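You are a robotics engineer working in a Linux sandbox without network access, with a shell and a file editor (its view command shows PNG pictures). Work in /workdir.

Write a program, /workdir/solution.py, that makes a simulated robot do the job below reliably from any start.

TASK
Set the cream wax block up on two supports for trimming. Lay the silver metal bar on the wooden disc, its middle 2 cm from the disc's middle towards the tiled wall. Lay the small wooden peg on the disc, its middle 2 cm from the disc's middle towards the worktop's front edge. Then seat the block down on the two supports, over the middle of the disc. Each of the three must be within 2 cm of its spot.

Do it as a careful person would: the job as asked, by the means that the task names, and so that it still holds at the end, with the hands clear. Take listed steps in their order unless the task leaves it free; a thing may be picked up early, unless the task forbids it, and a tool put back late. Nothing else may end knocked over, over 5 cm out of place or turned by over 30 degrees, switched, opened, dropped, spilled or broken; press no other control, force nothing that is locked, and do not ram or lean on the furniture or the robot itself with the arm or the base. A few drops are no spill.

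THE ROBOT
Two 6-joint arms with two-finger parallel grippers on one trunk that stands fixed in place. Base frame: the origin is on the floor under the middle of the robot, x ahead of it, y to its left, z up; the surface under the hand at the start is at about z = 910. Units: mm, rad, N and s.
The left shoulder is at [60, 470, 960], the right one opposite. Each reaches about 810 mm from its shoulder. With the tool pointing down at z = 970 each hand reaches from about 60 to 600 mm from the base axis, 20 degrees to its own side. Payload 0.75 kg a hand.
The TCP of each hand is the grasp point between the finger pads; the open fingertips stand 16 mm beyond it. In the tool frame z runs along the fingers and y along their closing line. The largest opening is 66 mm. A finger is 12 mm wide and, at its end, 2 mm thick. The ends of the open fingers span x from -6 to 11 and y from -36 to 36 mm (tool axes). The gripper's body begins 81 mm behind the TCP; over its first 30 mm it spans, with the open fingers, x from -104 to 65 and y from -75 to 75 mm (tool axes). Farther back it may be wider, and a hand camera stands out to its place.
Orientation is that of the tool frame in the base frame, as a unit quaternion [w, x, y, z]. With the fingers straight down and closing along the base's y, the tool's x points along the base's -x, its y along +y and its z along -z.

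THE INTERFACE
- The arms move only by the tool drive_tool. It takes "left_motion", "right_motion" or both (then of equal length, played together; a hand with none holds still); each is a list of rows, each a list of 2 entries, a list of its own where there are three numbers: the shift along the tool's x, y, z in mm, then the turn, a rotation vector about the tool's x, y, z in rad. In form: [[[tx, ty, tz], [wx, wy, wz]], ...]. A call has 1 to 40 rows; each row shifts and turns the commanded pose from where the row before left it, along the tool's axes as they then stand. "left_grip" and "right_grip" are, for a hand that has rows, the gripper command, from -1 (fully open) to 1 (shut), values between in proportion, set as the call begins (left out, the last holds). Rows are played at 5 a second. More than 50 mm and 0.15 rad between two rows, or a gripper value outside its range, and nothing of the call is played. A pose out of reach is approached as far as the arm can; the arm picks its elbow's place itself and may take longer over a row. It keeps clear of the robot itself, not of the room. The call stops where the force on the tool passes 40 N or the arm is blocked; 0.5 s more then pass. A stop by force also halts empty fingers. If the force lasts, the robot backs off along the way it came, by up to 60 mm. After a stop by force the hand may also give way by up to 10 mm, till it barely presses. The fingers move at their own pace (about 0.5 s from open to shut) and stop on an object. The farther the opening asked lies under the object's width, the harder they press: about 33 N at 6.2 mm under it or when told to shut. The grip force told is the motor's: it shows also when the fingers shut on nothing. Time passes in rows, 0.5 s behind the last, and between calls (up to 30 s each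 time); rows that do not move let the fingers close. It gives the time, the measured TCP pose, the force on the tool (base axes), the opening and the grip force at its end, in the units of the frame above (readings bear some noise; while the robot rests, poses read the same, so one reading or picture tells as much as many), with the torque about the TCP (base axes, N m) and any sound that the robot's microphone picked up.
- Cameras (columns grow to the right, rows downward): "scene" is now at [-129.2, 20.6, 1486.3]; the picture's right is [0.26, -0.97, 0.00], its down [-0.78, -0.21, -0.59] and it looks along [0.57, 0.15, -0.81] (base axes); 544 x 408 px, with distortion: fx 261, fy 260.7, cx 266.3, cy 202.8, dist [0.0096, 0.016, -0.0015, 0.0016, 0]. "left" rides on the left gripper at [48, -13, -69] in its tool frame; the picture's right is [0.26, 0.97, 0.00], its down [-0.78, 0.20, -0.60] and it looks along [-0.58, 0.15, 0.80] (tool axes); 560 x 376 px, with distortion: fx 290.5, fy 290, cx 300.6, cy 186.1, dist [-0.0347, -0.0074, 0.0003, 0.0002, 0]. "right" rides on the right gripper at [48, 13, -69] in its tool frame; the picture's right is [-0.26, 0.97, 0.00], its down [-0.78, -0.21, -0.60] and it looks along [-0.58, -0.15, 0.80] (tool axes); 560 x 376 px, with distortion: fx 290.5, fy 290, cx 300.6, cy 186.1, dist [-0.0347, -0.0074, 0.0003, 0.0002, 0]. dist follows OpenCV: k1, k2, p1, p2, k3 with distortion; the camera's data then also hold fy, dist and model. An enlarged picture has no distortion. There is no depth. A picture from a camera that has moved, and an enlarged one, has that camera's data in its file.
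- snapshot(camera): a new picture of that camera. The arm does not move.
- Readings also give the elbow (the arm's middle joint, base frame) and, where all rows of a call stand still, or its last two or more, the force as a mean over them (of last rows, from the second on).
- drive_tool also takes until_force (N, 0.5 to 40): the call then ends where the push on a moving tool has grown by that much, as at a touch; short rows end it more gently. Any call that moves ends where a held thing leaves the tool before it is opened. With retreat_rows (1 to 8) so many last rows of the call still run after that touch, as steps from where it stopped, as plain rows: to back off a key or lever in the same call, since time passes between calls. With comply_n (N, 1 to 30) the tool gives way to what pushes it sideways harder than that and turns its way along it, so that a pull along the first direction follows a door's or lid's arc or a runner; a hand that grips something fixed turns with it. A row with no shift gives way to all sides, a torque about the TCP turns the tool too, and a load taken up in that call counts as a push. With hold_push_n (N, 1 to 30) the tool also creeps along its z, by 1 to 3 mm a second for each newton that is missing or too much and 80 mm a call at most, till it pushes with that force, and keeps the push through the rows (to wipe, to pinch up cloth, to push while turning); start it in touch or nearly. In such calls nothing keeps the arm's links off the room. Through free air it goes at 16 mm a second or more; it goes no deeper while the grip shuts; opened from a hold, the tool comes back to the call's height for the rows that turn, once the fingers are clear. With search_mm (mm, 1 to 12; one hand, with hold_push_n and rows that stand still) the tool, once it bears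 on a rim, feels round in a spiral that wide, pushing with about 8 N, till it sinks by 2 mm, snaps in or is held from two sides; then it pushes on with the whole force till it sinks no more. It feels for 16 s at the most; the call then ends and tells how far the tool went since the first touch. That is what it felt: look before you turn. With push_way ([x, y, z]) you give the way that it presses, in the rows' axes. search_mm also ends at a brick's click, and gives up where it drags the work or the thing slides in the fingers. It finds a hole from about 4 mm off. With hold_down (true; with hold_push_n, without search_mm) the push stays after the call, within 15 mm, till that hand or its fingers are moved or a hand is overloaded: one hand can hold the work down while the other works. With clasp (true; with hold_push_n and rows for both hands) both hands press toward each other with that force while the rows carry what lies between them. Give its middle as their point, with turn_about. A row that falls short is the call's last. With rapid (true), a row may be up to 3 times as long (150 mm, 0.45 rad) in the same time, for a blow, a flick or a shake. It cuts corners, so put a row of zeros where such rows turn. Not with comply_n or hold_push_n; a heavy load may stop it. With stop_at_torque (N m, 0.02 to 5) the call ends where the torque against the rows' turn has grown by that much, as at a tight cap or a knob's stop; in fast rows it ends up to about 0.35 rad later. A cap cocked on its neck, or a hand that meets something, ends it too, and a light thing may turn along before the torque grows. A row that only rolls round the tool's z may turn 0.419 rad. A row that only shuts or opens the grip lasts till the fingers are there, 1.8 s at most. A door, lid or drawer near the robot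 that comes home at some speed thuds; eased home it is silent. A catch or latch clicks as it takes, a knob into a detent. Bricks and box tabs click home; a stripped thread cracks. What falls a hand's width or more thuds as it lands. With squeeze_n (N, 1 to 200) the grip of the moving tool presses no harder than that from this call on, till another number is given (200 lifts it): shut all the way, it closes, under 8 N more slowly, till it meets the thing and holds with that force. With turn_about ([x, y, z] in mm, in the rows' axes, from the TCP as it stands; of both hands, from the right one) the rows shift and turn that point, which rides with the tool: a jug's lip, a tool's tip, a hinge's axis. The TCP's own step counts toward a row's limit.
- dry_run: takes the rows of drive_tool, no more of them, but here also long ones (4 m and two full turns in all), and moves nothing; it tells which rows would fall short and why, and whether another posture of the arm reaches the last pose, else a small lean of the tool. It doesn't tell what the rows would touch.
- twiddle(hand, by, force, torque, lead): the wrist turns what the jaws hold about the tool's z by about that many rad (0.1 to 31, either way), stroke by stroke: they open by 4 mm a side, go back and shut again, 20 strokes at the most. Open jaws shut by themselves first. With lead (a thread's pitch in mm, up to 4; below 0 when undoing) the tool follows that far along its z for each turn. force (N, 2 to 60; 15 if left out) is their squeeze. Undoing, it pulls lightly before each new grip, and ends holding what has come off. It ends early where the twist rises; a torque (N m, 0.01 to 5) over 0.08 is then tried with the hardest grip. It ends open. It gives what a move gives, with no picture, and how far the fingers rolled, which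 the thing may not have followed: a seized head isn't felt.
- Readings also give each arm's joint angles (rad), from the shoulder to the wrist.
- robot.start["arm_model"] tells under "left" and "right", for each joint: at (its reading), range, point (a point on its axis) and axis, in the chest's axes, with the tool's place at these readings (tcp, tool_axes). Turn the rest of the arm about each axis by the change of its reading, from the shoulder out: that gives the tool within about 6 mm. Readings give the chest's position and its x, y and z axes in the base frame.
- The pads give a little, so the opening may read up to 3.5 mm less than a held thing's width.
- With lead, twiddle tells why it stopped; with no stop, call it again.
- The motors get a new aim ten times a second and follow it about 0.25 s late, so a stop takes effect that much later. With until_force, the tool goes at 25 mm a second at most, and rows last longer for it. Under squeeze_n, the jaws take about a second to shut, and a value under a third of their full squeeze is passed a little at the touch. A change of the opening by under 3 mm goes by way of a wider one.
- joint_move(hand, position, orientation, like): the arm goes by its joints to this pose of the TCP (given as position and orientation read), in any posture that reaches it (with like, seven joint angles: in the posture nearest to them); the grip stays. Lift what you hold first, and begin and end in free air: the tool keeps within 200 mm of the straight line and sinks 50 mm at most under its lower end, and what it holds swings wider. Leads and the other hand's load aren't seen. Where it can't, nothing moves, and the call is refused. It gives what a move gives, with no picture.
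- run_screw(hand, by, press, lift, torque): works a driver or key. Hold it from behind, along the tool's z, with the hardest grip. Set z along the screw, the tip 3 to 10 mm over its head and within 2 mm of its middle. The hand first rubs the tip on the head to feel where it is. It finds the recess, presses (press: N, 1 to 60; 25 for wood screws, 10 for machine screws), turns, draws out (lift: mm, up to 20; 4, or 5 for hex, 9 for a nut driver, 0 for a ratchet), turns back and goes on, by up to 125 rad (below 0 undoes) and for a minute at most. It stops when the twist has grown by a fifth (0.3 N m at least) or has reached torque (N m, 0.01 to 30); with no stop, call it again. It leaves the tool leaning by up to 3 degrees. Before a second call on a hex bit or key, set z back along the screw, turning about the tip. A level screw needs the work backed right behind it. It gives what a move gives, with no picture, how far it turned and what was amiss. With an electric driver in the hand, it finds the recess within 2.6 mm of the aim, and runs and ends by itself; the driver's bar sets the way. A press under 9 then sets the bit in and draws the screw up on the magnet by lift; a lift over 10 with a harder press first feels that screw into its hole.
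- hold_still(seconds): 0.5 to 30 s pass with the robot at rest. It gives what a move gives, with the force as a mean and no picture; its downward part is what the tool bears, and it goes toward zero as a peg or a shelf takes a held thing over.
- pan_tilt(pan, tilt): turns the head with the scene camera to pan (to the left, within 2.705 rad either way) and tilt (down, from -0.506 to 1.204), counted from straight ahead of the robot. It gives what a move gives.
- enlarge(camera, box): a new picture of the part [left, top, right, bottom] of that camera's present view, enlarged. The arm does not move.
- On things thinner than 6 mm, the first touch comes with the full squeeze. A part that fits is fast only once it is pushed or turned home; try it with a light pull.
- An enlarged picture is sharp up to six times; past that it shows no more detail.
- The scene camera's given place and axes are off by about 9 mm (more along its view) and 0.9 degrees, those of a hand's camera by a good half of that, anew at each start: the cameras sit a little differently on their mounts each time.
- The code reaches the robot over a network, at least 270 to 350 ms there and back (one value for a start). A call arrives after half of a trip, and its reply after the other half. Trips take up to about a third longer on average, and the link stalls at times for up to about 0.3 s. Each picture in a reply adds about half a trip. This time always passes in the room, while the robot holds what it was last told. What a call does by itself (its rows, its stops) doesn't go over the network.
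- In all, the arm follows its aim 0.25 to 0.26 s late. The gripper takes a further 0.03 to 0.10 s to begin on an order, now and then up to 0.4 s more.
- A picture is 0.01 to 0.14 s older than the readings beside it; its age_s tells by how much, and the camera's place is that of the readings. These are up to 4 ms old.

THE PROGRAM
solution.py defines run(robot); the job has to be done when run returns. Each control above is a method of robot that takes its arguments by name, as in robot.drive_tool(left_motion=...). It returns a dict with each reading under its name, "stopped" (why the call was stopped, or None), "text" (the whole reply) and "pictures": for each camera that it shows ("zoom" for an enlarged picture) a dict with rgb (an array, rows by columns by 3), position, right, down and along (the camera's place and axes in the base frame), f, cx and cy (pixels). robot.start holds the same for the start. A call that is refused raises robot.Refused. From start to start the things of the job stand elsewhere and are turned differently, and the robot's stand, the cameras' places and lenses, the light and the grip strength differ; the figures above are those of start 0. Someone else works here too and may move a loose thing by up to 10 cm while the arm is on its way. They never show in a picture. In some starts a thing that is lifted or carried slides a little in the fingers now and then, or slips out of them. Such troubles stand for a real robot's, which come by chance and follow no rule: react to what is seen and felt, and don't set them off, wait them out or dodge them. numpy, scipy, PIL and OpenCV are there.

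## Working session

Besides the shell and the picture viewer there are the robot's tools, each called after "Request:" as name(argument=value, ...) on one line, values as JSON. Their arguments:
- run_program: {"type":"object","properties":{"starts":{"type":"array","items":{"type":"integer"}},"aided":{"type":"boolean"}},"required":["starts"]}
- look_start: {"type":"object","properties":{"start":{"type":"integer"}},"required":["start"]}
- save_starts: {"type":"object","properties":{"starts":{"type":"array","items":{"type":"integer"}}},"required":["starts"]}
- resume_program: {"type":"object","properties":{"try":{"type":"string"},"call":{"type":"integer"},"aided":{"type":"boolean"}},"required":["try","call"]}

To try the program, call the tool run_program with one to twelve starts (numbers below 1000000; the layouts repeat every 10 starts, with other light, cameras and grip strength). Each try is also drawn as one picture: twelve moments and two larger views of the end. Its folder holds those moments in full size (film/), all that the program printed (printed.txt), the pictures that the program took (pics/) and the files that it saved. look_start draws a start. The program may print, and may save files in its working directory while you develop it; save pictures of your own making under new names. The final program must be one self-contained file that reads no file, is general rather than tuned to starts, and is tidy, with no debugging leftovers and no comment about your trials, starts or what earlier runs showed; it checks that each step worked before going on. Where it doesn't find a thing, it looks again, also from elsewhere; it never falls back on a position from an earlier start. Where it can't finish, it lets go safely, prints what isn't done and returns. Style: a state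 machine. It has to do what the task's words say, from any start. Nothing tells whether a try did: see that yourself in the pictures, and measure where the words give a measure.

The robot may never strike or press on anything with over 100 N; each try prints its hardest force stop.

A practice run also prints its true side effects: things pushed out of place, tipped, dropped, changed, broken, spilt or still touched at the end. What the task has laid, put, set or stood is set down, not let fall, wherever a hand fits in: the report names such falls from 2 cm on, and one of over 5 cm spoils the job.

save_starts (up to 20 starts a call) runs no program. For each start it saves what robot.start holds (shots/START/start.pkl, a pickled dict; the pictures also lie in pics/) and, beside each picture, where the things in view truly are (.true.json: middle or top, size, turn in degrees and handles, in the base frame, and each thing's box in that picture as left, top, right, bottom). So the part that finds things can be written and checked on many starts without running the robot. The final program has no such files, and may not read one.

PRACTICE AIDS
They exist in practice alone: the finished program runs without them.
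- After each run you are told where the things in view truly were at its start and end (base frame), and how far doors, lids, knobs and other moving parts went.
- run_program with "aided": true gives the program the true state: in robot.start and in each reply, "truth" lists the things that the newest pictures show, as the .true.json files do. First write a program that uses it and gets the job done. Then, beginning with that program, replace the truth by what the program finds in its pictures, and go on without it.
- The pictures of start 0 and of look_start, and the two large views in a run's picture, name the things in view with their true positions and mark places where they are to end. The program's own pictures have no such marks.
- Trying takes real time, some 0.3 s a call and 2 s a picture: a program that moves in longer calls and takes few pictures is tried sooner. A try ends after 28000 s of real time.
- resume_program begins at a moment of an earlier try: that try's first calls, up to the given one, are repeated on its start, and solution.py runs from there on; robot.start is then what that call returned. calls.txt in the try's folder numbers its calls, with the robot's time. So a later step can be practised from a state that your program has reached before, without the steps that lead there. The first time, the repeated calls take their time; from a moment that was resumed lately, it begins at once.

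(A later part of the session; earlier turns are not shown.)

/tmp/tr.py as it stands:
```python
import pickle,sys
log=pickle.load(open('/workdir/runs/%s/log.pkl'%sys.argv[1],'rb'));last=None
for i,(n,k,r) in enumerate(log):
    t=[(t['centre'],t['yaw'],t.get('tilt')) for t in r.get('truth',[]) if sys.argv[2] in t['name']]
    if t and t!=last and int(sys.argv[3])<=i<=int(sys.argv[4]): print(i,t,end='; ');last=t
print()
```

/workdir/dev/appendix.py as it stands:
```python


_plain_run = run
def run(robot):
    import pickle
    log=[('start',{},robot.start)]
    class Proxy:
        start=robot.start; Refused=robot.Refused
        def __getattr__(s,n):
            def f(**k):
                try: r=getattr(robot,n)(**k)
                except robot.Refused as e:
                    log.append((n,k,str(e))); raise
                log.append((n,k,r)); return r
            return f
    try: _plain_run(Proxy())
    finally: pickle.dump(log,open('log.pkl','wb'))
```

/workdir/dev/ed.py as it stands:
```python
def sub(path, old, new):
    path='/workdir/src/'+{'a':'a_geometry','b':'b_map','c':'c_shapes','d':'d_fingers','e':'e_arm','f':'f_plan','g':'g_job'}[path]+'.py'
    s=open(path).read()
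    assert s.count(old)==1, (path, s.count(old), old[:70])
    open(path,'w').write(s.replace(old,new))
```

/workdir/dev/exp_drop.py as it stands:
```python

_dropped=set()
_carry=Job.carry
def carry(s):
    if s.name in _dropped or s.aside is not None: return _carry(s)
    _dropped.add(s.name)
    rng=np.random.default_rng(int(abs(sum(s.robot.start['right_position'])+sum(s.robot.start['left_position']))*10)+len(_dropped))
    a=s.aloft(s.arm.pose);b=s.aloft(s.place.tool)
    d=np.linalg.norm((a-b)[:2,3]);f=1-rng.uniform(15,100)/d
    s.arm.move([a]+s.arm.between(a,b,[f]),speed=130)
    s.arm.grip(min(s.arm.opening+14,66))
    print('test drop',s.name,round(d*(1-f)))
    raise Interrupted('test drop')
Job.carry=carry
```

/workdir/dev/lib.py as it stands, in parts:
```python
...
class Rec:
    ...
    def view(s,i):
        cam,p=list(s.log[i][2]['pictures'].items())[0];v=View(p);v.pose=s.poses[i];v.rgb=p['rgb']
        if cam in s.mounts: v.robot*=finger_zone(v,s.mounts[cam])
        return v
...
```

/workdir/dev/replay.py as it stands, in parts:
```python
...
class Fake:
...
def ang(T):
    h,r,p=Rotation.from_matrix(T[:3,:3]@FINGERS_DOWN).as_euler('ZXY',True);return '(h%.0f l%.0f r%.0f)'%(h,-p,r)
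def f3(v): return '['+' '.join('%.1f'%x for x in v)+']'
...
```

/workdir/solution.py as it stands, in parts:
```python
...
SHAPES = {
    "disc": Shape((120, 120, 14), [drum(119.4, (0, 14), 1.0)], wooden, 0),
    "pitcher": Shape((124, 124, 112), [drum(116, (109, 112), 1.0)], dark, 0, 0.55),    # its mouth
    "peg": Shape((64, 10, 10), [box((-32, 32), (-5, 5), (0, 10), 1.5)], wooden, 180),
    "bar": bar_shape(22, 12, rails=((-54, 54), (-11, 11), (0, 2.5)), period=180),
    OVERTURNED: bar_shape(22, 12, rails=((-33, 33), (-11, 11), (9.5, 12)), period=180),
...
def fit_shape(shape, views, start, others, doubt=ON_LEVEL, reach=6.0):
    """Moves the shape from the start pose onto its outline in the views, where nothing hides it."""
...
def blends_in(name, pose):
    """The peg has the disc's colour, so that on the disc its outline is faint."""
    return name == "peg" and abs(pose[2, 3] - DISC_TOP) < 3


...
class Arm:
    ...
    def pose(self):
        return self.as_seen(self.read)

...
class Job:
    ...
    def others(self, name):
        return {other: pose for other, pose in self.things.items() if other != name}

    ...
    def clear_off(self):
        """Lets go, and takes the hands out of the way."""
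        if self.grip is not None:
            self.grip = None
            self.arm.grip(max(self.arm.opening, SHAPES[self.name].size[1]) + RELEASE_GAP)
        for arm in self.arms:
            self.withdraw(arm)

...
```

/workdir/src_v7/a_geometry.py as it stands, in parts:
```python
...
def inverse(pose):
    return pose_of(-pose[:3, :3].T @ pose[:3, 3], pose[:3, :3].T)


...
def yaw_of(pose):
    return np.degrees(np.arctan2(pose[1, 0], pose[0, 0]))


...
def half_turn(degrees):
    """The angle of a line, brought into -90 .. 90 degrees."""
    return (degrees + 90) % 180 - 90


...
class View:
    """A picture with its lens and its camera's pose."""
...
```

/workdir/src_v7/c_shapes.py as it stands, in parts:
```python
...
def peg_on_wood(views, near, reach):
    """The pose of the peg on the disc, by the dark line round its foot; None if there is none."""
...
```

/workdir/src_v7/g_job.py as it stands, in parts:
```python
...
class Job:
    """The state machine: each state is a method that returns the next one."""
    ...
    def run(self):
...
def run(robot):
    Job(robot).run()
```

```bash
cd /workdir; export OMP_NUM_THREADS=1; cat > dev/t37.py <<'E'
"""Is the peg found in the head's view while the block hovers over it?"""
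import sys,io,contextlib
src=open('/workdir/dev/replay.py').read().split('job=Job(Fake())')[0]
exec(src)
OUT=[];_sm=Job.seems_moved
def sm(s,name,view,held):
    if name=='peg':
        p=s.things[name];f=peg_on_wood([view],p[:3,3],12)
        OUT.append((Fake.i,dict(s.things),held,view.call,view.pose,None if f is None else ((inverse(p)@f)[:2,3],half_turn(yaw_of(f)-yaw_of(p)))))
    return _sm(s,name,view,held)
Job.seems_moved=sm
with contextlib.redirect_stdout(io.StringIO()):
    try: Job(Fake()).run()
    except End: pass
for o in OUT: print(d,o[0],o[-1])
pickle.dump(OUT,open(d+'/hover.pkl','wb'))
E
time (for r in runs/022_* runs/023_*; do python3 dev/t37.py $r; done)
```

```text
runs/022_start71 143 (array([0.3, 1. ]), np.float64(0.0))
runs/022_start73 166 (array([1., 0.]), np.float64(0.0))
runs/022_start75 151 (array([0., 0.]), np.float64(3.0))
runs/022_start76 150 (array([0., 0.]), np.float64(0.0))
runs/022_start77 134 (array([0.4, 3.1]), np.float64(0.0))
runs/022_start78 151 (array([0.2, 2. ]), np.float64(-6.000000000000014))
runs/023_start80 152 (array([0.1, 1. ]), np.float64(0.0))
Still running in the background as job /tmp/bash_jobs.1000/2c735b3c359b (pid 7331).
```

```bash
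cd /workdir; cat /tmp/bash_jobs.1000/2c735b3c359b/std*
```

```text
real	15m14.411s
user	15m6.166s
sys	0m10.444s
runs/022_start71 143 (array([0.3, 1. ]), np.float64(0.0))
runs/022_start73 166 (array([1., 0.]), np.float64(0.0))
runs/022_start75 151 (array([0., 0.]), np.float64(3.0))
runs/022_start76 150 (array([0., 0.]), np.float64(0.0))
runs/022_start77 134 (array([0.4, 3.1]), np.float64(0.0))
runs/022_start78 151 (array([0.2, 2. ]), np.float64(-6.000000000000014))
runs/023_start80 152 (array([0.1, 1. ]), np.float64(0.0))
runs/023_start81 203 (array([0.4, 2. ]), np.float64(3.000000000000014))
runs/023_start82 154 (array([ -3.9, -11.5]), np.float64(-12.0))
runs/023_start84 173 (array([-4.2, -4.1]), np.float64(-3.000000000000014))
runs/023_start87 140 (array([0.4, 4.1]), np.float64(6.0))
runs/023_start89 141 (array([0.1, 1. ]), np.float64(-3.000000000000014))
```

```bash
cd /workdir; PYTHONPATH=dev python3 - <<'E'
from ed import sub
sub('g','''        if blends_in(name, pose):
            return False
        fit = fit_shape(SHAPES[name], [view], pose, {**self.others(name), self.name: held})
''','''        if blends_in(name, pose):
            found = peg_on_wood([view], pose[:3, 3], 16)
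            return found is None or np.linalg.norm(found[:3, 3] - pose[:3, 3]) > 7
        fit = fit_shape(SHAPES[name], [view], pose, {**self.others(name), self.name: held})
''')
sub('g','''peg_on_wood(views, pose[:3, 3], 12))''','''peg_on_wood(views, pose[:3, 3], 16))''')
sub('g','''        self.clear_off()
        return self.check

''','''        self.clear_off()
        return self.check if self.aside is None else self.find

''')
E
rm -rf src_v8; cp -r src src_v8; cat src/*.py dev/exp_drop.py dev/appendix.py > solution.py; cat dev/build.sh; awk 'length>100{print FILENAME": "FNR}' src/*.py; python3 -m pyflakes --version 2>&1 | head -1
```

```text
cd /workdir; cat src/*.py > solution.py; [ "$1" = final ] || cat dev/appendix.py >> solution.py; python3 -c "import solution"
python3.13: No module named pyflakes
```

Request:
run_program(starts=[82,84,85,86], aided=true)

```text
start 82: the program ran to its end; ended at 437 s after 205 calls; force stops 0; side effects: none; picture: runs/024_start82/film.png
truly, at the start (base frame, mm): wick centring bar middle [440.0, 11.0, 918.0], turned 90.0 degrees; large wooden lid middle [599.0, 175.0, 917.0], turned 90.0 degrees; plain wooden peg middle [380.0, 45.0, 915.0], turned 180.0 degrees; soy wax block middle [351.0, 262.0, 924.0], turned 180.0 degrees; used pitcher middle [509.0, 465.0, 966.0], turned 110.0 degrees
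truly, at the end (base frame, mm): wick centring bar middle [618.0, 176.0, 930.0], turned 101.0 degrees; large wooden lid middle [598.0, 174.0, 917.0], turned 90.0 degrees; plain wooden peg middle [589.0, 171.0, 929.0], turned -175.0 degrees; soy wax block middle [598.0, 173.0, 949.0], turned 100.0 degrees; used pitcher middle [509.0, 465.0, 966.0], turned 110.0 degrees
truly, parts that move: wash-up unit cupboard door turns from 0 (shut) to 94 (open) degrees: 0 at the start, 0 to 0 on the way, 0 at the end
test drop bar 77
Stopped in 'carry': test drop
Looking again: the move went wrong.
Stopped in 'lift': the bar has slipped out
Looking again: the move went wrong.
test drop peg 94
Stopped in 'carry': test drop
Looking again: the move went wrong.
test drop block 45
Stopped in 'carry': test drop
Looking again: the move went wrong.
Stopped in 'lift': stopped in row 4 (left hand): the held thing left the tool; the commanded pose is now the measured one
Looking again: the move went wrong.
Done: the block is seated on the bar and the peg.

start 84: the program ran to its end; ended at 832 s after 300 calls; force stops 5, the hardest at 40 N; side effects: soy wax block was let fall 3 cm into its place; picture: runs/024_start84/film.png
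truly, at the start (base frame, mm): wick centring bar middle [489.0, -83.0, 918.0], turned 90.0 degrees; large wooden lid middle [593.0, 144.0, 917.0], turned 90.0 degrees; plain wooden peg middle [284.0, 17.0, 915.0], turned -180.0 degrees; soy wax block middle [354.0, 221.0, 924.0], turned -180.0 degrees; used pitcher middle [509.0, 375.0, 966.0], turned 110.0 degrees
truly, at the end (base frame, mm): wick centring bar middle [629.0, 143.0, 930.0], turned 62.0 degrees; large wooden lid middle [595.0, 144.0, 917.0], turned 90.0 degrees; plain wooden peg middle [397.0, 121.0, 915.0], turned -135.0 degrees; soy wax block middle [511.0, 167.0, 931.0], turned 82.0 degrees; used pitcher middle [509.0, 375.0, 966.0], turned 110.0 degrees; microwave time dial middle [440.0, 772.0, 1007.0], turned to -0.0 degrees (shut 0.0, open 330.0); microwave stop button middle [449.0, 794.0, 899.0], slid to -0.0 (shut 0.0, open 2.0)
truly, parts that move: microwave time dial turns from 0 (shut) to 330 (open) degrees: -0 at the start, -0 to -0 on the way, -0 at the end; microwave start button slides from 0 (shut) to 2 (open) mm: -0 at the start, -0 to -0 on the way, -0 at the end; microwave stop button slides from 0 (shut) to 2 (open) mm: -0 at the start, -0 to -0 on the way, -0 at the end; tap spout turns from 0 (shut) to 60 (open) degrees: 0 at the start, 0 to 0 on the way, 0 at the end; wash-up unit cupboard door turns from 0 (shut) to 94 (open) degrees: 0 at the start, 0 to 0 on the way, 0 at the end
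test drop bar 96
Stopped in 'carry': test drop
Looking again: the move went wrong.
test drop peg 87
Stopped in 'carry': test drop
Looking again: the move went wrong.
test drop block 48
Stopped in 'carry': test drop
Looking again: the move went wrong.
Looking again: the peg was missed.
Looking again: the bar is not where it was.
Stopped in 'grasp': stopped in row 5 (left hand): the force on the tool passed its limit at 40 N (the readings are from after the stop); the commanded pose is now the measured one
Looking again: the move went wrong.
Looking again: the bar is not where it was.
Stopped in 'grasp': stopped in row 6 (left hand): the force on the tool passed its limit at 40 N (the readings are from after the stop); the commanded pose is now the measured one
Looking again: the move went wrong.
Looking again: the bar is not where it was.
Stopped in 'grasp': stopped in row 4 (left hand): the force on the tool passed its limit at 40 N (the readings are from after the stop); the commanded pose is now the measured one
Looking again: the move went wrong.
Stopped in 'grasp': stopped in row 5 (left hand): the force on the tool passed its limit at 40 N (the readings are from after the stop); the commanded pose is now the measured one
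Looking again: the move went wrong.
Stopped in 'grasp': stopped in row 1 (left hand): the force on the tool passed its limit at 40 N (the readings are from after the stop); the commanded pose is now the measured one
Looking again: the move went wrong.
Not done (too many tries at 'choose'): the bar is not in place, the peg is not in place, the block is not in place.

start 85: the program ran to its end; ended at 468 s after 218 calls; force stops 0; side effects: demo block tipped; picture: runs/024_start85/film.png
truly, at the start (base frame, mm): wick centring bar middle [495.0, -185.0, 918.0], turned 90.0 degrees; large wooden lid middle [438.0, 33.0, 917.0], turned 90.0 degrees; plain wooden peg middle [352.0, -131.0, 915.0], turned -180.0 degrees; soy wax block middle [323.0, 57.0, 924.0], turned -180.0 degrees; used pitcher middle [509.0, 298.0, 966.0], turned 110.0 degrees; mug middle [478.0, -1080.0, 957.0], turned 120.0 degrees
truly, at the end (base frame, mm): wick centring bar middle [468.0, 51.0, 930.0], turned 100.0 degrees; large wooden lid middle [454.0, 48.0, 917.0], turned 103.0 degrees; plain wooden peg middle [434.0, 40.0, 929.0], turned -168.0 degrees; soy wax block middle [361.0, 42.0, 938.0], turned 109.0 degrees; microwave time dial middle [440.0, 672.0, 1007.0], turned to -0.0 degrees (shut 0.0, open 330.0); used pitcher middle [509.0, 298.0, 966.0], turned 110.0 degrees; microwave stop button middle [449.0, 694.0, 899.0], slid to -0.0 (shut 0.0, open 2.0)
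truly, parts that move: microwave start button slides from 0 (shut) to 2 (open) mm: -0 at the start, -0 to -0 on the way, -0 at the end; microwave time dial turns from 0 (shut) to 330 (open) degrees: -0 at the start, -0 to -0 on the way, -0 at the end; microwave stop button slides from 0 (shut) to 2 (open) mm: -0 at the start, -0 to -0 on the way, -0 at the end; tap spout turns from 0 (shut) to 60 (open) degrees: 0 at the start, 0 to 0 on the way, 0 at the end; tap lever turns from 0 (shut) to 40 (open) degrees: -0 at the start, -0 to -0 on the way, -0 at the end
test drop bar 100
Stopped in 'carry': test drop
Looking again: the move went wrong.
Looking again: the bar is not where it was.
Looking again: the bar stood on its edge.
test drop peg 41
Stopped in 'carry': test drop
Looking again: the move went wrong.
Looking again: the peg was missed.
Looking again: the peg was missed.
test drop block 41
Stopped in 'carry': test drop
Looking again: the move went wrong.
Looking again: the block was missed.
Not done (not found: block): the block is not in place.

start 86: the program ran to its end; ended at 398 s after 185 calls; force stops 0; side effects: demo block tipped; picture: runs/024_start86/film.png
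truly, at the start (base frame, mm): wick centring bar middle [375.0, -88.0, 918.0], turned 90.0 degrees; large wooden lid middle [579.0, 127.0, 917.0], turned 90.0 degrees; plain wooden peg middle [302.0, 135.0, 915.0], turned 180.0 degrees; soy wax block middle [452.0, 187.0, 924.0], turned 180.0 degrees; used pitcher middle [509.0, 401.0, 966.0], turned 110.0 degrees
truly, at the end (base frame, mm): wick centring bar middle [599.0, 128.0, 930.0], turned 99.0 degrees; large wooden lid middle [582.0, 127.0, 917.0], turned 89.0 degrees; plain wooden peg middle [561.0, 125.0, 929.0], turned -170.0 degrees; soy wax block middle [510.0, 111.0, 938.0], turned 95.0 degrees; used pitcher middle [509.0, 401.0, 966.0], turned 110.0 degrees; microwave start button middle [450.0, 750.0, 899.0], slid to -0.0 (shut 0.0, open 2.0)
truly, parts that move: microwave time dial turns from 0 (shut) to 330 (open) degrees: -0 at the start, -0 to -0 on the way, -0 at the end; microwave start button slides from 0 (shut) to 2 (open) mm: -0 at the start, -0 to -0 on the way, -0 at the end; microwave stop button slides from 0 (shut) to 2 (open) mm: -0 at the start, -0 to -0 on the way, -0 at the end; tap spout turns from 0 (shut) to 60 (open) degrees: 0 at the start, 0 to 0 on the way, 0 at the end
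test drop bar 36
Stopped in 'carry': test drop
Looking again: the move went wrong.
test drop peg 89
Stopped in 'carry': test drop
Looking again: the move went wrong.
test drop block 56
Stopped in 'carry': test drop
Looking again: the move went wrong.
Looking again: the block was missed.
Not done (not found: block): the peg is not in place, the block is not in place.
```

```bash
cd /workdir; export OMP_NUM_THREADS=1; for r in 84 85 86; do echo == $r; for n in block peg bar; do echo $n; python3 /tmp/tr.py 024_start$r $n 105 300 | cut -c1-1500; echo; done; done; cat dev/rp.py
```

```text
== 84
block
105 [([354.0, 221.0, 924.0], -180.0, 0)]; 134 [([354.0, 220.0, 924.0], 180.0, 0)]; 135 [([354.0, 220.0, 934.0], -180.0, 1)]; 136 [([355.0, 222.0, 971.0], 180.0, 0)]; 137 [([543.0, 156.0, 974.0], 120.0, 5)]; 138 [([511.0, 167.0, 931.0], 82.0, 16)]; 158 [([511.0, 167.0, 931.0], 82.0, 15)]; 

peg
105 [([498.0, 108.0, 915.0], -170.0, 0)]; 111 [([496.0, 108.0, 915.0], -170.0, 1)]; 112 [([496.0, 107.0, 924.0], -170.0, 2)]; 113 [([497.0, 109.0, 961.0], -170.0, 1)]; 114 [([579.0, 142.0, 963.0], -165.0, 2)]; 116 [([580.0, 142.0, 963.0], -165.0, 2)]; 117 [([580.0, 142.0, 964.0], -165.0, 3)]; 118 [([577.0, 144.0, 940.0], -165.0, 2)]; 119 [([577.0, 142.0, 933.0], -165.0, 2)]; 120 [([577.0, 141.0, 929.0], -165.0, 3)]; 121 [([577.0, 140.0, 929.0], -165.0, 3)]; 122 [([575.0, 140.0, 929.0], -165.0, 0)]; 138 [([588.0, 142.0, 929.0], -173.0, 0)]; 155 [([589.0, 141.0, 929.0], -173.0, 0)]; 156 [([589.0, 141.0, 929.0], -174.0, 0)]; 159 [([595.0, 142.0, 929.0], -172.0, 3)]; 160 [([604.0, 142.0, 929.0], -173.0, 1)]; 161 [([603.0, 143.0, 929.0], -173.0, 0)]; 175 [([603.0, 143.0, 930.0], -171.0, 7)]; 176 [([603.0, 142.0, 940.0], -171.0, 8)]; 177 [([604.0, 143.0, 964.0], -171.0, 7)]; 178 [([400.0, 126.0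, 963.0], -136.0, 1)]; 179 [([399.0, 126.0, 963.0], -136.0, 1)]; 180 [([399.0, 126.0, 962.0], -136.0, 1)]; 182 [([397.0, 122.0, 930.0], -136.0, 2)]; 183 [([397.0, 122.0, 915.0], -136.0, 2)]; 184 [([397.0, 122.0, 915.0], -135.0, 1)]; 185 [([397.0, 121.0, 915.0], -135.0, 0)]; 

bar
105 [([612.0, 145.0, 930.0], 105.0, 180)]; 122 [([610.0, 144.0, 930.0], 105.0, 180)]; 123 [([610.0, 145.0, 930.0], 105.0, 180)]; 138 [([610.0, 144.0, 930.0], 105.0, 180)]; 150 [([611.0, 144.0, 930.0], 105.0, 180)]; 152 [([609.0, 144.0, 930.0], 105.0, 180)]; 154 [([610.0, 144.0, 930.0], 105.0, 180)]; 155 [([610.0, 143.0, 930.0], 104.0, 180)]; 156 [([611.0, 143.0, 930.0], 104.0, 180)]; 157 [([611.0, 142.0, 930.0], 104.0, 180)]; 158 [([612.0, 142.0, 930.0], 104.0, 180)]; 159 [([631.0, 142.0, 930.0], 84.0, 0)]; 291 [([629.0, 143.0, 930.0], 62.0, 0)]; 

== 85
block
105 [([323.0, 57.0, 924.0], -180.0, 0)]; 166 [([323.0, 58.0, 924.0], -180.0, 0)]; 167 [([322.0, 58.0, 933.0], -180.0, 1)]; 168 [([323.0, 58.0, 971.0], -180.0, 0)]; 169 [([393.0, 41.0, 973.0], 123.0, 5)]; 170 [([361.0, 41.0, 933.0], 111.0, 16)]; 186 [([362.0, 42.0, 934.0], 108.0, 24)]; 188 [([353.0, 40.0, 941.0], 109.0, 75)]; 189 [([362.0, 42.0, 939.0], 109.0, 104)]; 190 [([361.0, 42.0, 938.0], 109.0, 107)]; 

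peg
105 [([407.0, -2.0, 929.0], -178.0, 0)]; 126 [([408.0, -2.0, 929.0], 180.0, 0)]; 127 [([408.0, -2.0, 929.0], 179.0, 0)]; 128 [([409.0, -1.0, 929.0], 180.0, 0)]; 143 [([409.0, -2.0, 929.0], 180.0, 0)]; 144 [([408.0, -2.0, 942.0], -180.0, 2)]; 145 [([409.0, -2.0, 962.0], -180.0, 1)]; 146 [([418.0, 35.0, 961.0], 180.0, 1)]; 147 [([418.0, 36.0, 961.0], 180.0, 1)]; 150 [([422.0, 32.0, 944.0], -180.0, 1)]; 151 [([421.0, 33.0, 930.0], -180.0, 1)]; 152 [([421.0, 32.0, 929.0], -180.0, 1)]; 153 [([421.0, 32.0, 929.0], 180.0, 0)]; 189 [([426.0, 38.0, 929.0], -168.0, 0)]; 190 [([434.0, 40.0, 929.0], -168.0, 0)]; 

bar
105 [([458.0, 36.0, 930.0], 90.0, 0)]; 143 [([459.0, 36.0, 930.0], 90.0, 0)]; 153 [([458.0, 36.0, 930.0], 90.0, 0)]; 189 [([460.0, 50.0, 930.0], 102.0, 0)]; 190 [([468.0, 51.0, 930.0], 100.0, 0)]; 

== 86
block
105 [([365.0, 79.0, 924.0], 90.0, 0)]; 137 [([364.0, 79.0, 924.0], 90.0, 0)]; 138 [([364.0, 80.0, 935.0], 90.0, 1)]; 139 [([362.0, 80.0, 969.0], 90.0, 0)]; 140 [([516.0, 114.0, 970.0], 97.0, 4)]; 141 [([504.0, 113.0, 933.0], 94.0, 20)]; 155 [([490.0, 109.0, 938.0], 93.0, 93)]; 156 [([501.0, 110.0, 939.0], 95.0, 110)]; 157 [([510.0, 111.0, 938.0], 95.0, 90)]; 

peg
105 [([470.0, 124.0, 915.0], -179.0, 0)]; 114 [([468.0, 124.0, 915.0], -179.0, 0)]; 115 [([468.0, 124.0, 924.0], -179.0, 1)]; 116 [([467.0, 124.0, 963.0], -180.0, 0)]; 117 [([556.0, 125.0, 962.0], -170.0, 5)]; 118 [([557.0, 125.0, 962.0], -170.0, 5)]; 120 [([558.0, 125.0, 962.0], -170.0, 5)]; 121 [([557.0, 125.0, 938.0], -170.0, 9)]; 122 [([558.0, 126.0, 950.0], -170.0, 9)]; 123 [([559.0, 125.0, 934.0], -170.0, 9)]; 124 [([559.0, 125.0, 933.0], -169.0, 8)]; 125 [([559.0, 124.0, 929.0], -169.0, 0)]; 141 [([558.0, 124.0, 929.0], -169.0, 0)]; 156 [([561.0, 125.0, 929.0], -170.0, 0)]; 

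bar
105 [([598.0, 128.0, 930.0], 100.0, 0)]; 141 [([597.0, 128.0, 930.0], 100.0, 0)]; 156 [([599.0, 128.0, 930.0], 99.0, 0)]; 

"""Replays RUN with its own program and stores the job's state at the start of each state."""
import sys,pickle,copy,numpy as np,os
for d in sys.argv[1:]:
    lim=10**9
    if ':' in d: d,lim=d.split(':');lim=int(lim)
    g={'print':lambda *a:None};exec(compile(open('/workdir/runs/'+d+'/solution.py').read().split('_plain_run = run')[0],'sol','exec'),g)
    log=pickle.load(open('/workdir/runs/'+d+'/log.pkl','rb'))
    class End(BaseException):pass
    class Fake:
        start=log[0][2];i=0
        class Refused(Exception):pass
        def __getattr__(s,n):
            def f(**k):
                Fake.i+=1
                if Fake.i>=min(len(log),lim) or log[Fake.i][0]!=n: raise End
                return log[Fake.i][2]
            return f
    views={};states=[]
    vi=g['View'].__init__
    def init(s,p): vi(s,p);views[Fake.i]=s
    g['View'].__init__=init
    def wrap(n):
        o=getattr(g['Job'],n)
        def f(s):
            states.append(dict(call=Fake.i,state=n,name=s.name,things=dict(s.things),bare=s.bare[:,:].astype(np.float32) if n in('find','look_elsewhere') else None));return o(s)
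        f.__name__=n;setattr(g['Job'],n,f)
    for n in 'find look_elsewhere choose approach grasp lift aim set_down check'.split():wrap(n)
    job=g['Job'](Fake())
    try: job.run()
    except End: pass
    pickle.dump(dict(states=states,poses={i:v.pose for i,v in views.items()},mounts={a.name:a.mount for a in job.arms}),open('/workdir/runs/'+d+'/states.pkl','wb'))
```

View /workdir/runs/024_start85/film.png

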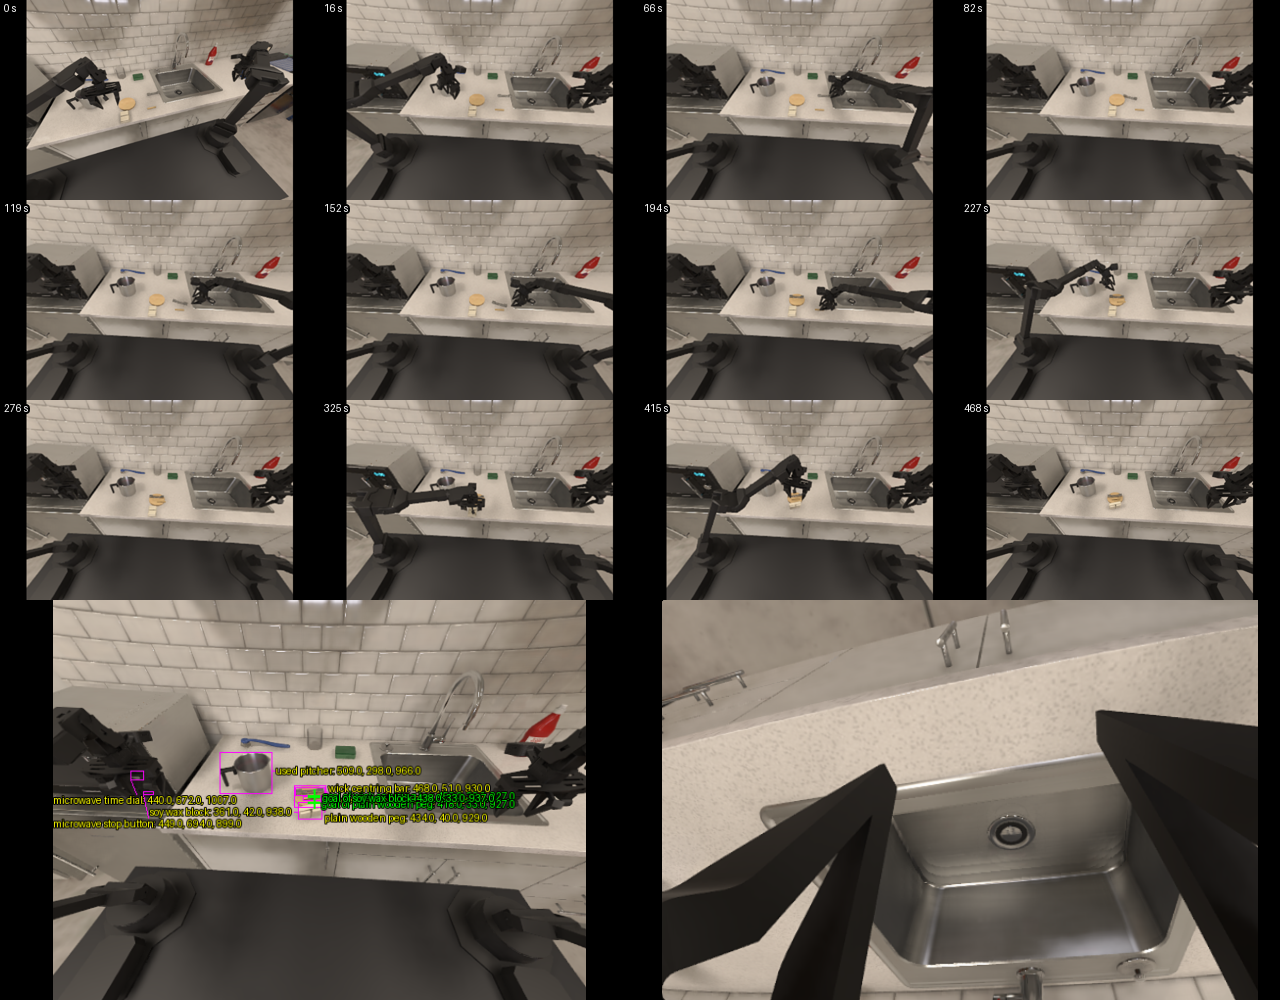

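```bash
cd /workdir; export OMP_NUM_THREADS=1; cat > dev/trace.py <<'E'
"""Verbose replay into RUN/trace.txt, together with states.pkl."""
import sys,io,contextlib
sys.argv.append('-v')
exec(open('/workdir/dev/replay.py').read().split('job=Job(Fake())')[0])
views={};states=[];_v2=View.__init__
def init(s,p): _v2(s,p);views[Fake.i]=s
View.__init__=init
def wrap2(n):
    o=getattr(Job,n)
    def f(s):
        states.append(dict(call=Fake.i,state=n,name=s.name,things=dict(s.things),laid=set(s.laid),setting=s.setting and tuple(s.setting),offsets=[a.offsets for a in s.arms],pick=s.pick and tuple(s.pick),bare=s.bare.astype(np.float32) if n in('find','look_elsewhere','choose') else None))
        if n=='grasp':
            p=s.things[s.name];print('    thing',f3(p[:3,3]),'yaw %.0f pitch %.0f roll %.0f'%(yaw_of(p),57*p[2,0],57*p[2,1]),'pick',f3(s.pick.tool[:3,3]),ang(s.pick.tool),'rel',ang(inverse(p)@s.pick.tool))
        return o(s)
    f.__name__=n;setattr(Job,n,f)
for n in 'find look_elsewhere choose approach grasp lift aim set_down check'.split():wrap2(n)
job=Job(Fake())
with open(d+'/trace.txt','w') as out,contextlib.redirect_stdout(out):
    try: job.run()
    except End: pass
pickle.dump(dict(states=states,poses={i:v.pose for i,v in views.items()},mounts={a.name:a.mount for a in job.arms}),open(d+'/states.pkl','wb'))
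E
for r in 86 85; do python3 dev/trace.py runs/024_start$r; awk '/test drop block/{p=1} p' runs/024_start$r/trace.txt | head -24 | cut -c1-200; done
```

```text
test drop block 56
Stopped in 'carry': test drop
141 t283 recover 
Looking again: the move went wrong.
   142 l n1 [495.9 111.7 978.6] (h-83 l28 r4) lag [-1.3 0.1 -1.1] w 66.1 F [-9.7, 5.2, -0.8]
   143 l n21 [237.5 462.1 1100.3] (h-1 l0 r3) lag [-1.3 1.3 0.0] w 66.1 F [10.3, -1.8, 7.4]
143 t289 find 
149 t289 choose disc[558.5 123.2 910.0]0 pitcher[496.0 372.3 910.0]-0 bar[576.7 124.6 924.0]-80 peg[537.2 120.1 924.0]102 block[487.3 109.7 919.4]93
149 t289 approach block left pick [480.2 105.0 939.1] (h-86 l1 r20) place [390.0 70.5 931.0] (h-90 l-0 r0) aside=True
   150 l n20 [460.9 120.1 987.5] (h-87 l1 r20) lag [-1.6 0.1 1.2] w 66.1 F [3.6, -3.3, 7.7]
   152 look l 287 [-19.1 -8.9 3.2 2.8 -2.5 -1.7]
    thing [489.0 109.7 919.2] yaw 94 pitch 0 roll -21 pick [481.6 104.7 938.7] (h-86 l-0 r22) rel (h180 l-0 r0)
152 t303 grasp 
   153 l n4 [482.2 103.7 975.4] (h-86 l0 r21) lag [-0.7 -0.1 0.9] w 66.1 F [-18.3, 18.2, -7.4]
   154 look l 269 [-19.3 -9.3 3.3 2.8 -2.5 -1.5]
   155 l n7 [482.1 102.9 938.5] (h-87 l-0 r22) lag [-0.8 -0.5 0.4] w 65.8 F [5.7, -7.2, 11.2]
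   156 l n1 [481.8 103.2 935.5] (h-87 l-0 r22) lag [-1.1 -0.2 -2.6] w 27.7 F [-1.4, 0.0, 4.7]
Looking again: the block was missed.
   157 l n1 [485.9 104.3 938.7] (h-87 l0 r22) lag [3.1 1.0 0.5] w 64.7 F [0.9, -0.3, 3.7]
   158 l n4 [484.0 104.3 972.9] (h-86 l3 r24) lag [1.0 1.0 -1.2] w 65.5 F [17.5, -15.6, -0.4]
   159 l n21 [237.9 461.1 1099.5] (h-1 l0 r3) lag [-0.9 1.1 -0.6] w 65.5 F [8.9, -2.1, 4.8]
159 t320 find 
165 t320 look_elsewhere 
   166 l n12 [292.5 165.2 1086.7] (h-46 l1 r3) lag [-0.4 1.5 2.0] w 65.5 F [-10.4, 13.0, -11.4]
test drop block 41
Stopped in 'carry': test drop
170 t345 recover 
Looking again: the move went wrong.
   171 l n1 [384.9 41.8 982.4] (h-58 l16 r4) lag [0.1 -0.6 1.5] w 65.9 F [-5.3, 5.8, -0.3]
   172 l n18 [254.3 459.3 1102.2] (h2 l1 r-3) lag [-0.4 0.5 -1.4] w 65.9 F [8.8, -2.1, 4.8]
172 t351 find 
178 t351 choose disc[430.5 33.4 910.0]0 pitcher[510.8 272.3 910.0]0 bar[449.0 36.1 924.0]90 peg[410.7 32.5 924.0]90 block[356.7 43.1 920.3]112
178 t351 approach block right pick [348.5 43.6 941.1] (h112 l5 r-20) place [343.1 -58.1 932.2] (h135 l8 r0) aside=True
   179 r n25 [340.8 18.1 985.3] (h113 l4 r-20) lag [-0.7 -1.6 -3.7] w 65.8 F [2.2, 4.2, 7.1]
   181 look r 270 [-12.2 3.6 1.1 -1.4 -2.5 3.2]
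    thing [356.2 42.4 919.9] yaw 111 pitch -3 roll -15 pick [349.3 43.9 941.1] (h112 l5 r-16) rel (h0 l8 r0)
181 t366 grasp 
   182 r n4 [349.3 42.2 968.5] (h111 l4 r-15) lag [0.6 -2.2 -11.7] w 65.8 F [-15.3, -27.1, -7.5]
   183 look r 240 [-12.2 3.1 0.5 -1.2 -2.4 3.1]
   184 r n1 [347.8 43.0 972.0] (h112 l4 r-16) lag [0.6 -1.9 -15.6] w 65.8 F [17.3, 30.0, 6.4]
   185 r n1 [349.4 44.1 979.5] (h111 l5 r-16) lag [0.7 -1.6 -12.1] w 65.8 F [-15.9, -27.7, -9.0]
   186 r n8 [349.9 44.3 963.0] (h111 l6 r-17) lag [1.4 -1.2 9.7] w 65.8 F [7.0, 13.7, 24.5]
   187 r n2 [349.9 44.5 963.0] (h111 l7 r-17) lag [1.4 -1.0 14.7] w 65.7 F [3.4, 9.0, 28.9]
   188 r n2 [348.9 43.9 939.4] (h112 l5 r-16) lag [0.5 -1.7 -3.8] w 65.8 F [3.5, 6.8, 5.2]
   189 r n1 [351.8 42.9 933.1] (h111 l5 r-16) lag [3.4 -2.6 -10.1] w 27.4 F [7.4, 11.8, 10.8]
Looking again: the block was missed.
   190 r n1 [356.4 43.1 936.8] (h111 l6 r-17) lag [8.0 -2.4 -6.5] w 64.7 F [0.9, -2.0, 4.8]
   191 r n4 [349.4 41.7 963.5] (h111 l7 r-18) lag [0.9 -3.8 -15.8] w 65.9 F [16.2, 27.9, 4.7]
```

```bash
cd /workdir; export OMP_NUM_THREADS=1; for r in 84; do python3 dev/trace.py runs/024_start$r; awk '/test drop block/{p=1} p' runs/024_start$r/trace.txt | grep -v -E "^   [0-9]+ (l|r|look|fit_held) " | head -60 | cut -c1-200; done; awk '/test drop peg/{p=1} p' runs/024_start85/trace.txt | head -42 | cut -c1-180
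```

```text
test drop block 48
Stopped in 'carry': test drop
138 t291 recover 
Looking again: the move went wrong.
140 t298 find 
146 t298 choose disc[586.4 140.8 910.0]0 pitcher[509.9 346.8 910.0]-0 bar[602.2 140.9 924.0]-75 peg[580.8 137.2 924.0]99 block[506.5 162.0 918.1]79
146 t298 approach peg left pick [578.0 140.0 948.0] (h-81 l34 r6) place [566.4 140.8 946.4] (h-75 l34 r0) aside=False
    thing [582.1 138.4 923.3] yaw 98 pitch 1 roll -7 pick [577.7 140.4 946.2] (h-82 l33 r10) rel (h180 l34 r3)
149 t312 grasp 
Looking again: the peg was missed.
162 t338 find 
168 t338 choose disc[587.5 140.1 910.0]0 pitcher[509.9 346.8 910.0]-0 bar[623.5 138.5 924.0]83 block[506.3 162.3 918.0]81 peg[595.5 139.1 924.0]93
168 t338 approach peg left pick [591.8 142.1 948.8] (h-87 l34 r9) place [387.7 122.3 932.4] (h-45 l34 r0) aside=True
    thing [596.2 139.2 923.2] yaw 97 pitch -0 roll 1 pick [592.7 142.1 948.0] (h-83 l34 r8) rel (h180 l34 r9)
171 t377 grasp 
175 t385 lift 
177 t388 carry 
178 t392 aim 
180 t392 set_down [388.1 121.9 933.7] (h-45 l34 r0)
187 t408 find 
193 t408 choose disc[587.5 140.1 910.0]0 pitcher[509.9 346.9 910.0]-0 bar[623.4 138.4 924.0]83 block[506.3 162.4 918.0]81 peg[390.1 118.2 910.0]-45
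193 t408 approach bar left pick [622.0 180.1 951.9] (h-97 l16 r16) place [592.7 181.5 947.9] (h-75 l16 r9) aside=False
Looking again: the bar is not where it was.
197 t455 find 
203 t455 choose disc[587.5 140.1 910.0]0 pitcher[509.9 346.8 910.0]-0 block[506.3 162.3 918.0]81 peg[390.0 118.2 910.0]-46 bar[624.8 138.8 924.1]82
203 t455 approach bar left pick [626.2 183.9 953.0] (h-98 l30 r14) place [594.3 184.7 947.6] (h-75 l28 r3) aside=False
    thing [624.4 138.6 924.4] yaw 82 pitch 0 roll 5 pick [625.1 182.9 954.5] (h-98 l28 r15) rel (h180 l28 r20)
206 t494 grasp 
Stopped in 'grasp': stopped in row 5 (left hand): the force on the tool passed its limit at 40 N (the readings are from after the stop); the commanded pose is now the measured one
210 t502 recover 
Looking again: the move went wrong.
212 t510 find 
218 t510 choose disc[587.5 140.1 910.0]0 pitcher[510.0 346.8 910.0]-0 block[506.3 162.3 918.0]81 peg[390.0 118.2 910.0]-46 bar[624.4 138.8 924.3]82
218 t510 approach bar left pick [625.9 183.9 953.2] (h-98 l30 r14) place [594.3 184.7 947.6] (h-75 l28 r3) aside=False
Looking again: the bar is not where it was.
222 t557 find 
228 t557 choose disc[587.5 140.1 910.0]0 pitcher[509.9 346.9 910.0]-0 block[506.2 162.4 918.0]81 peg[390.0 118.2 910.0]-45 bar[624.5 138.8 924.3]82
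228 t557 approach bar left pick [626.0 183.8 953.2] (h-98 l30 r14) place [594.3 184.7 947.6] (h-75 l28 r3) aside=False
    thing [624.4 138.7 924.3] yaw 82 pitch -0 roll 5 pick [625.3 183.0 954.4] (h-98 l28 r15) rel (h180 l28 r20)
231 t596 grasp 
Stopped in 'grasp': stopped in row 6 (left hand): the force on the tool passed its limit at 40 N (the readings are from after the stop); the commanded pose is now the measured one
237 t606 recover 
Looking again: the move went wrong.
239 t615 find 
245 t615 choose disc[587.4 140.1 910.0]0 pitcher[509.9 346.9 910.0]-0 block[506.2 162.3 918.0]80 peg[390.0 118.2 910.0]-46 bar[624.4 138.8 924.3]82
245 t615 approach bar left pick [625.9 183.7 953.4] (h-98 l30 r14) place [594.2 184.7 947.6] (h-75 l28 r3) aside=False
Looking again: the bar is not where it was.
249 t662 find 
255 t662 choose disc[587.4 140.1 910.0]0 pitcher[509.9 346.8 910.0]-0 block[506.2 162.4 918.0]81 peg[390.0 118.2 910.0]-45 bar[624.5 138.8 924.3]82
255 t662 approach bar left pick [625.9 183.8 953.2] (h-98 l30 r14) place [594.2 184.7 947.6] (h-75 l28 r3) aside=False
    thing [624.4 138.6 924.3] yaw 82 pitch 0 roll 5 pick [625.1 182.8 954.5] (h-98 l28 r15) rel (h180 l28 r20)
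258 t701 grasp 
Stopped in 'grasp': stopped in row 4 (left hand): the force on the tool passed its limit at 40 N (the readings are from after the stop); the commanded pose is now the measured one
261 t708 recover 
Looking again: the move went wrong.
263 t717 find 
269 t717 choose disc[587.4 140.1 910.0]0 pitcher[509.9 346.9 910.0]-0 block[506.3 162.3 918.0]81 peg[390.0 118.2 910.0]-46 bar[624.4 138.8 924.3]82
269 t717 approach bar left pick [625.9 183.8 953.2] (h-98 l30 r14) place [594.2 184.7 947.6] (h-75 l28 r3) aside=False
    thing [624.4 138.7 924.3] yaw 82 pitch -0 roll 5 pick [625.1 182.9 954.5] (h-98 l28 r15) rel (h180 l28 r20)
272 t756 grasp 
test drop peg 41
Stopped in 'carry': test drop
93 t206 recover 
Looking again: the move went wrong.
    94 r n1 [393.1 -5.6 968.3] (h89 l26 r-3) lag [0.4 0.1 -9.4] w 32.8 F [0.8, -0.7, 4.3]
    95 r n4 [391.1 -7.0 1003.6] (h89 l29 r-5) lag [-0.1 0.2 -10.0] w 32.8 F [6.9, 6.9, -3.9]
    96 r n21 [243.9 -458.5 1104.0] (h3 l1 r-2) lag [-2.5 2.4 1.4] w 32.8 F [2.9, 1.3, -8.0]
96 t215 find 
102 t215 choose disc[428.7 33.4 910.0]0 block[313.7 57.8 910.0]-0 pitcher[510.3 272.3 910.0]0 bar[448.8 36.0 924.0]90 peg[466.8 34.7 924.0]89
102 t215 approach peg left pick [469.2 37.9 948.0] (h-91 l34 r-6) place [408.7 37.6 946.4] (h-90 l34 r0) aside=False
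   103 l n23 [470.4 58.6 1017.7] (h-90 l35 r-4) lag [-0.3 1.1 21.7] w 65.9 F [5.2, -3.8, 6.0]
   105 look l 277 [-10.2 -0.3 6.1 -2.0 1.5 2.3]
    thing [464.9 34.4 925.7] yaw 90 pitch -0 roll 1 pick [466.3 37.6 948.9] (h-90 l34 r-4) rel (h180 l34 r-3)
105 t227 grasp 
   106 l n7 [466.4 38.8 945.8] (h-90 l33 r-6) lag [0.4 1.8 0.4] w 34.0 F [0.3, 2.1, 4.1]
   107 look l 66 [-10.2 -0.6 6.1 -1.9 1.5 2.6]
   108 l n3 [466.0 38.6 962.8] (h-90 l34 r-4) lag [1.2 1.5 -3.8] w 34.0 F [7.5, -6.3, -4.5]
   109 l n3 [466.0 36.7 953.3] (h-90 l34 r-3) lag [0.6 0.6 0.5] w 34.0 F [6.5, -3.1, 5.4]
   110 l n2 [466.0 35.8 949.6] (h-90 l34 r-3) lag [0.6 -0.3 1.2] w 34.0 F [3.8, -2.5, 5.8]
   111 l n1 [466.1 35.8 948.6] (h-90 l34 r-3) lag [0.7 -0.3 0.2] w 0.0 F [2.6, -0.2, 5.1]
Looking again: the peg was missed.
   112 l n1 [465.7 35.6 947.0] (h-90 l34 r-3) lag [0.2 -0.5 -1.4] w 20.0 F [4.9, -2.2, 4.8]
   113 l n4 [464.5 35.8 983.0] (h-90 l36 r-0) lag [-0.7 -0.5 -1.3] w 20.0 F [17.1, -13.7, 0.1]
   114 l n23 [252.1 462.3 1101.6] (h2 l1 r-3) lag [-1.9 1.8 -2.0] w 20.0 F [7.9, -1.6, 4.2]
114 t248 find 
120 t248 choose disc[428.7 33.3 910.0]0 block[313.8 57.8 910.0]-0 pitcher[510.3 272.6 910.0]0 bar[448.9 36.1 924.0]89 peg[373.7 19.3 924.0]105
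120 t248 approach peg left pick [373.9 18.6 945.8] (h-75 l16 r0) place [408.7 33.7 945.8] (h-91 l16 r0) aside=False
   121 l n19 [367.2 45.5 996.5] (h-75 l16 r0) lag [0.5 0.3 2.9] w 65.9 F [1.9, -2.5, 6.5]
   123 look l 207 [-12.0 -2.2 4.4 -2.4 1.2 2.6]
    thing [373.7 19.3 924.0] yaw 105 pitch 0 roll 0 pick [373.9 18.6 945.8] (h-75 l16 r0) rel (h180 l16 r0)
123 t259 grasp 
   124 l n6 [374.2 17.7 965.8] (h-75 l17 r0) lag [1.3 -1.0 3.5] w 34.0 F [-11.7, 17.0, -3.4]
   125 look l 104 [-12.1 -2.2 4.0 -2.4 1.3 2.7]
   126 l n4 [371.8 19.1 944.6] (h-75 l15 r-0) lag [-0.1 -1.0 2.3] w 33.9 F [3.0, -4.1, 7.9]
   127 l n1 [372.0 19.2 942.1] (h-75 l15 r-0) lag [0.1 -0.9 -0.2] w 0.0 F [4.7, -4.3, 7.2]
Looking again: the peg was missed.
   128 l n1 [370.9 18.4 942.1] (h-75 l15 r-0) lag [-1.0 -1.7 -0.2] w 19.9 F [2.2, -2.4, 6.5]
   129 l n4 [370.8 19.4 978.5] (h-75 l19 r1) lag [-1.2 -0.8 -0.2] w 20.0 F [14.7, -19.2, 2.9]
   130 l n20 [252.3 460.9 1101.9] (h2 l1 r-3) lag [-2.3 1.0 -2.2] w 20.0 F [8.9, -1.0, 4.8]
130 t276 find 
136 t276 choose disc[430.0 33.5 910.0]0 block[313.7 57.8 910.0]-0 pitcher[510.6 272.3 910.0]0 bar[449.2 36.4 924.0]90 peg[400.0 0.5 924.0]84
136 t276 approach peg left pick [400.0 1.1 946.2] (h-96 l22 r-0) place [410.0 35.2 946.2] (h-90 l22 r0) aside=False
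```

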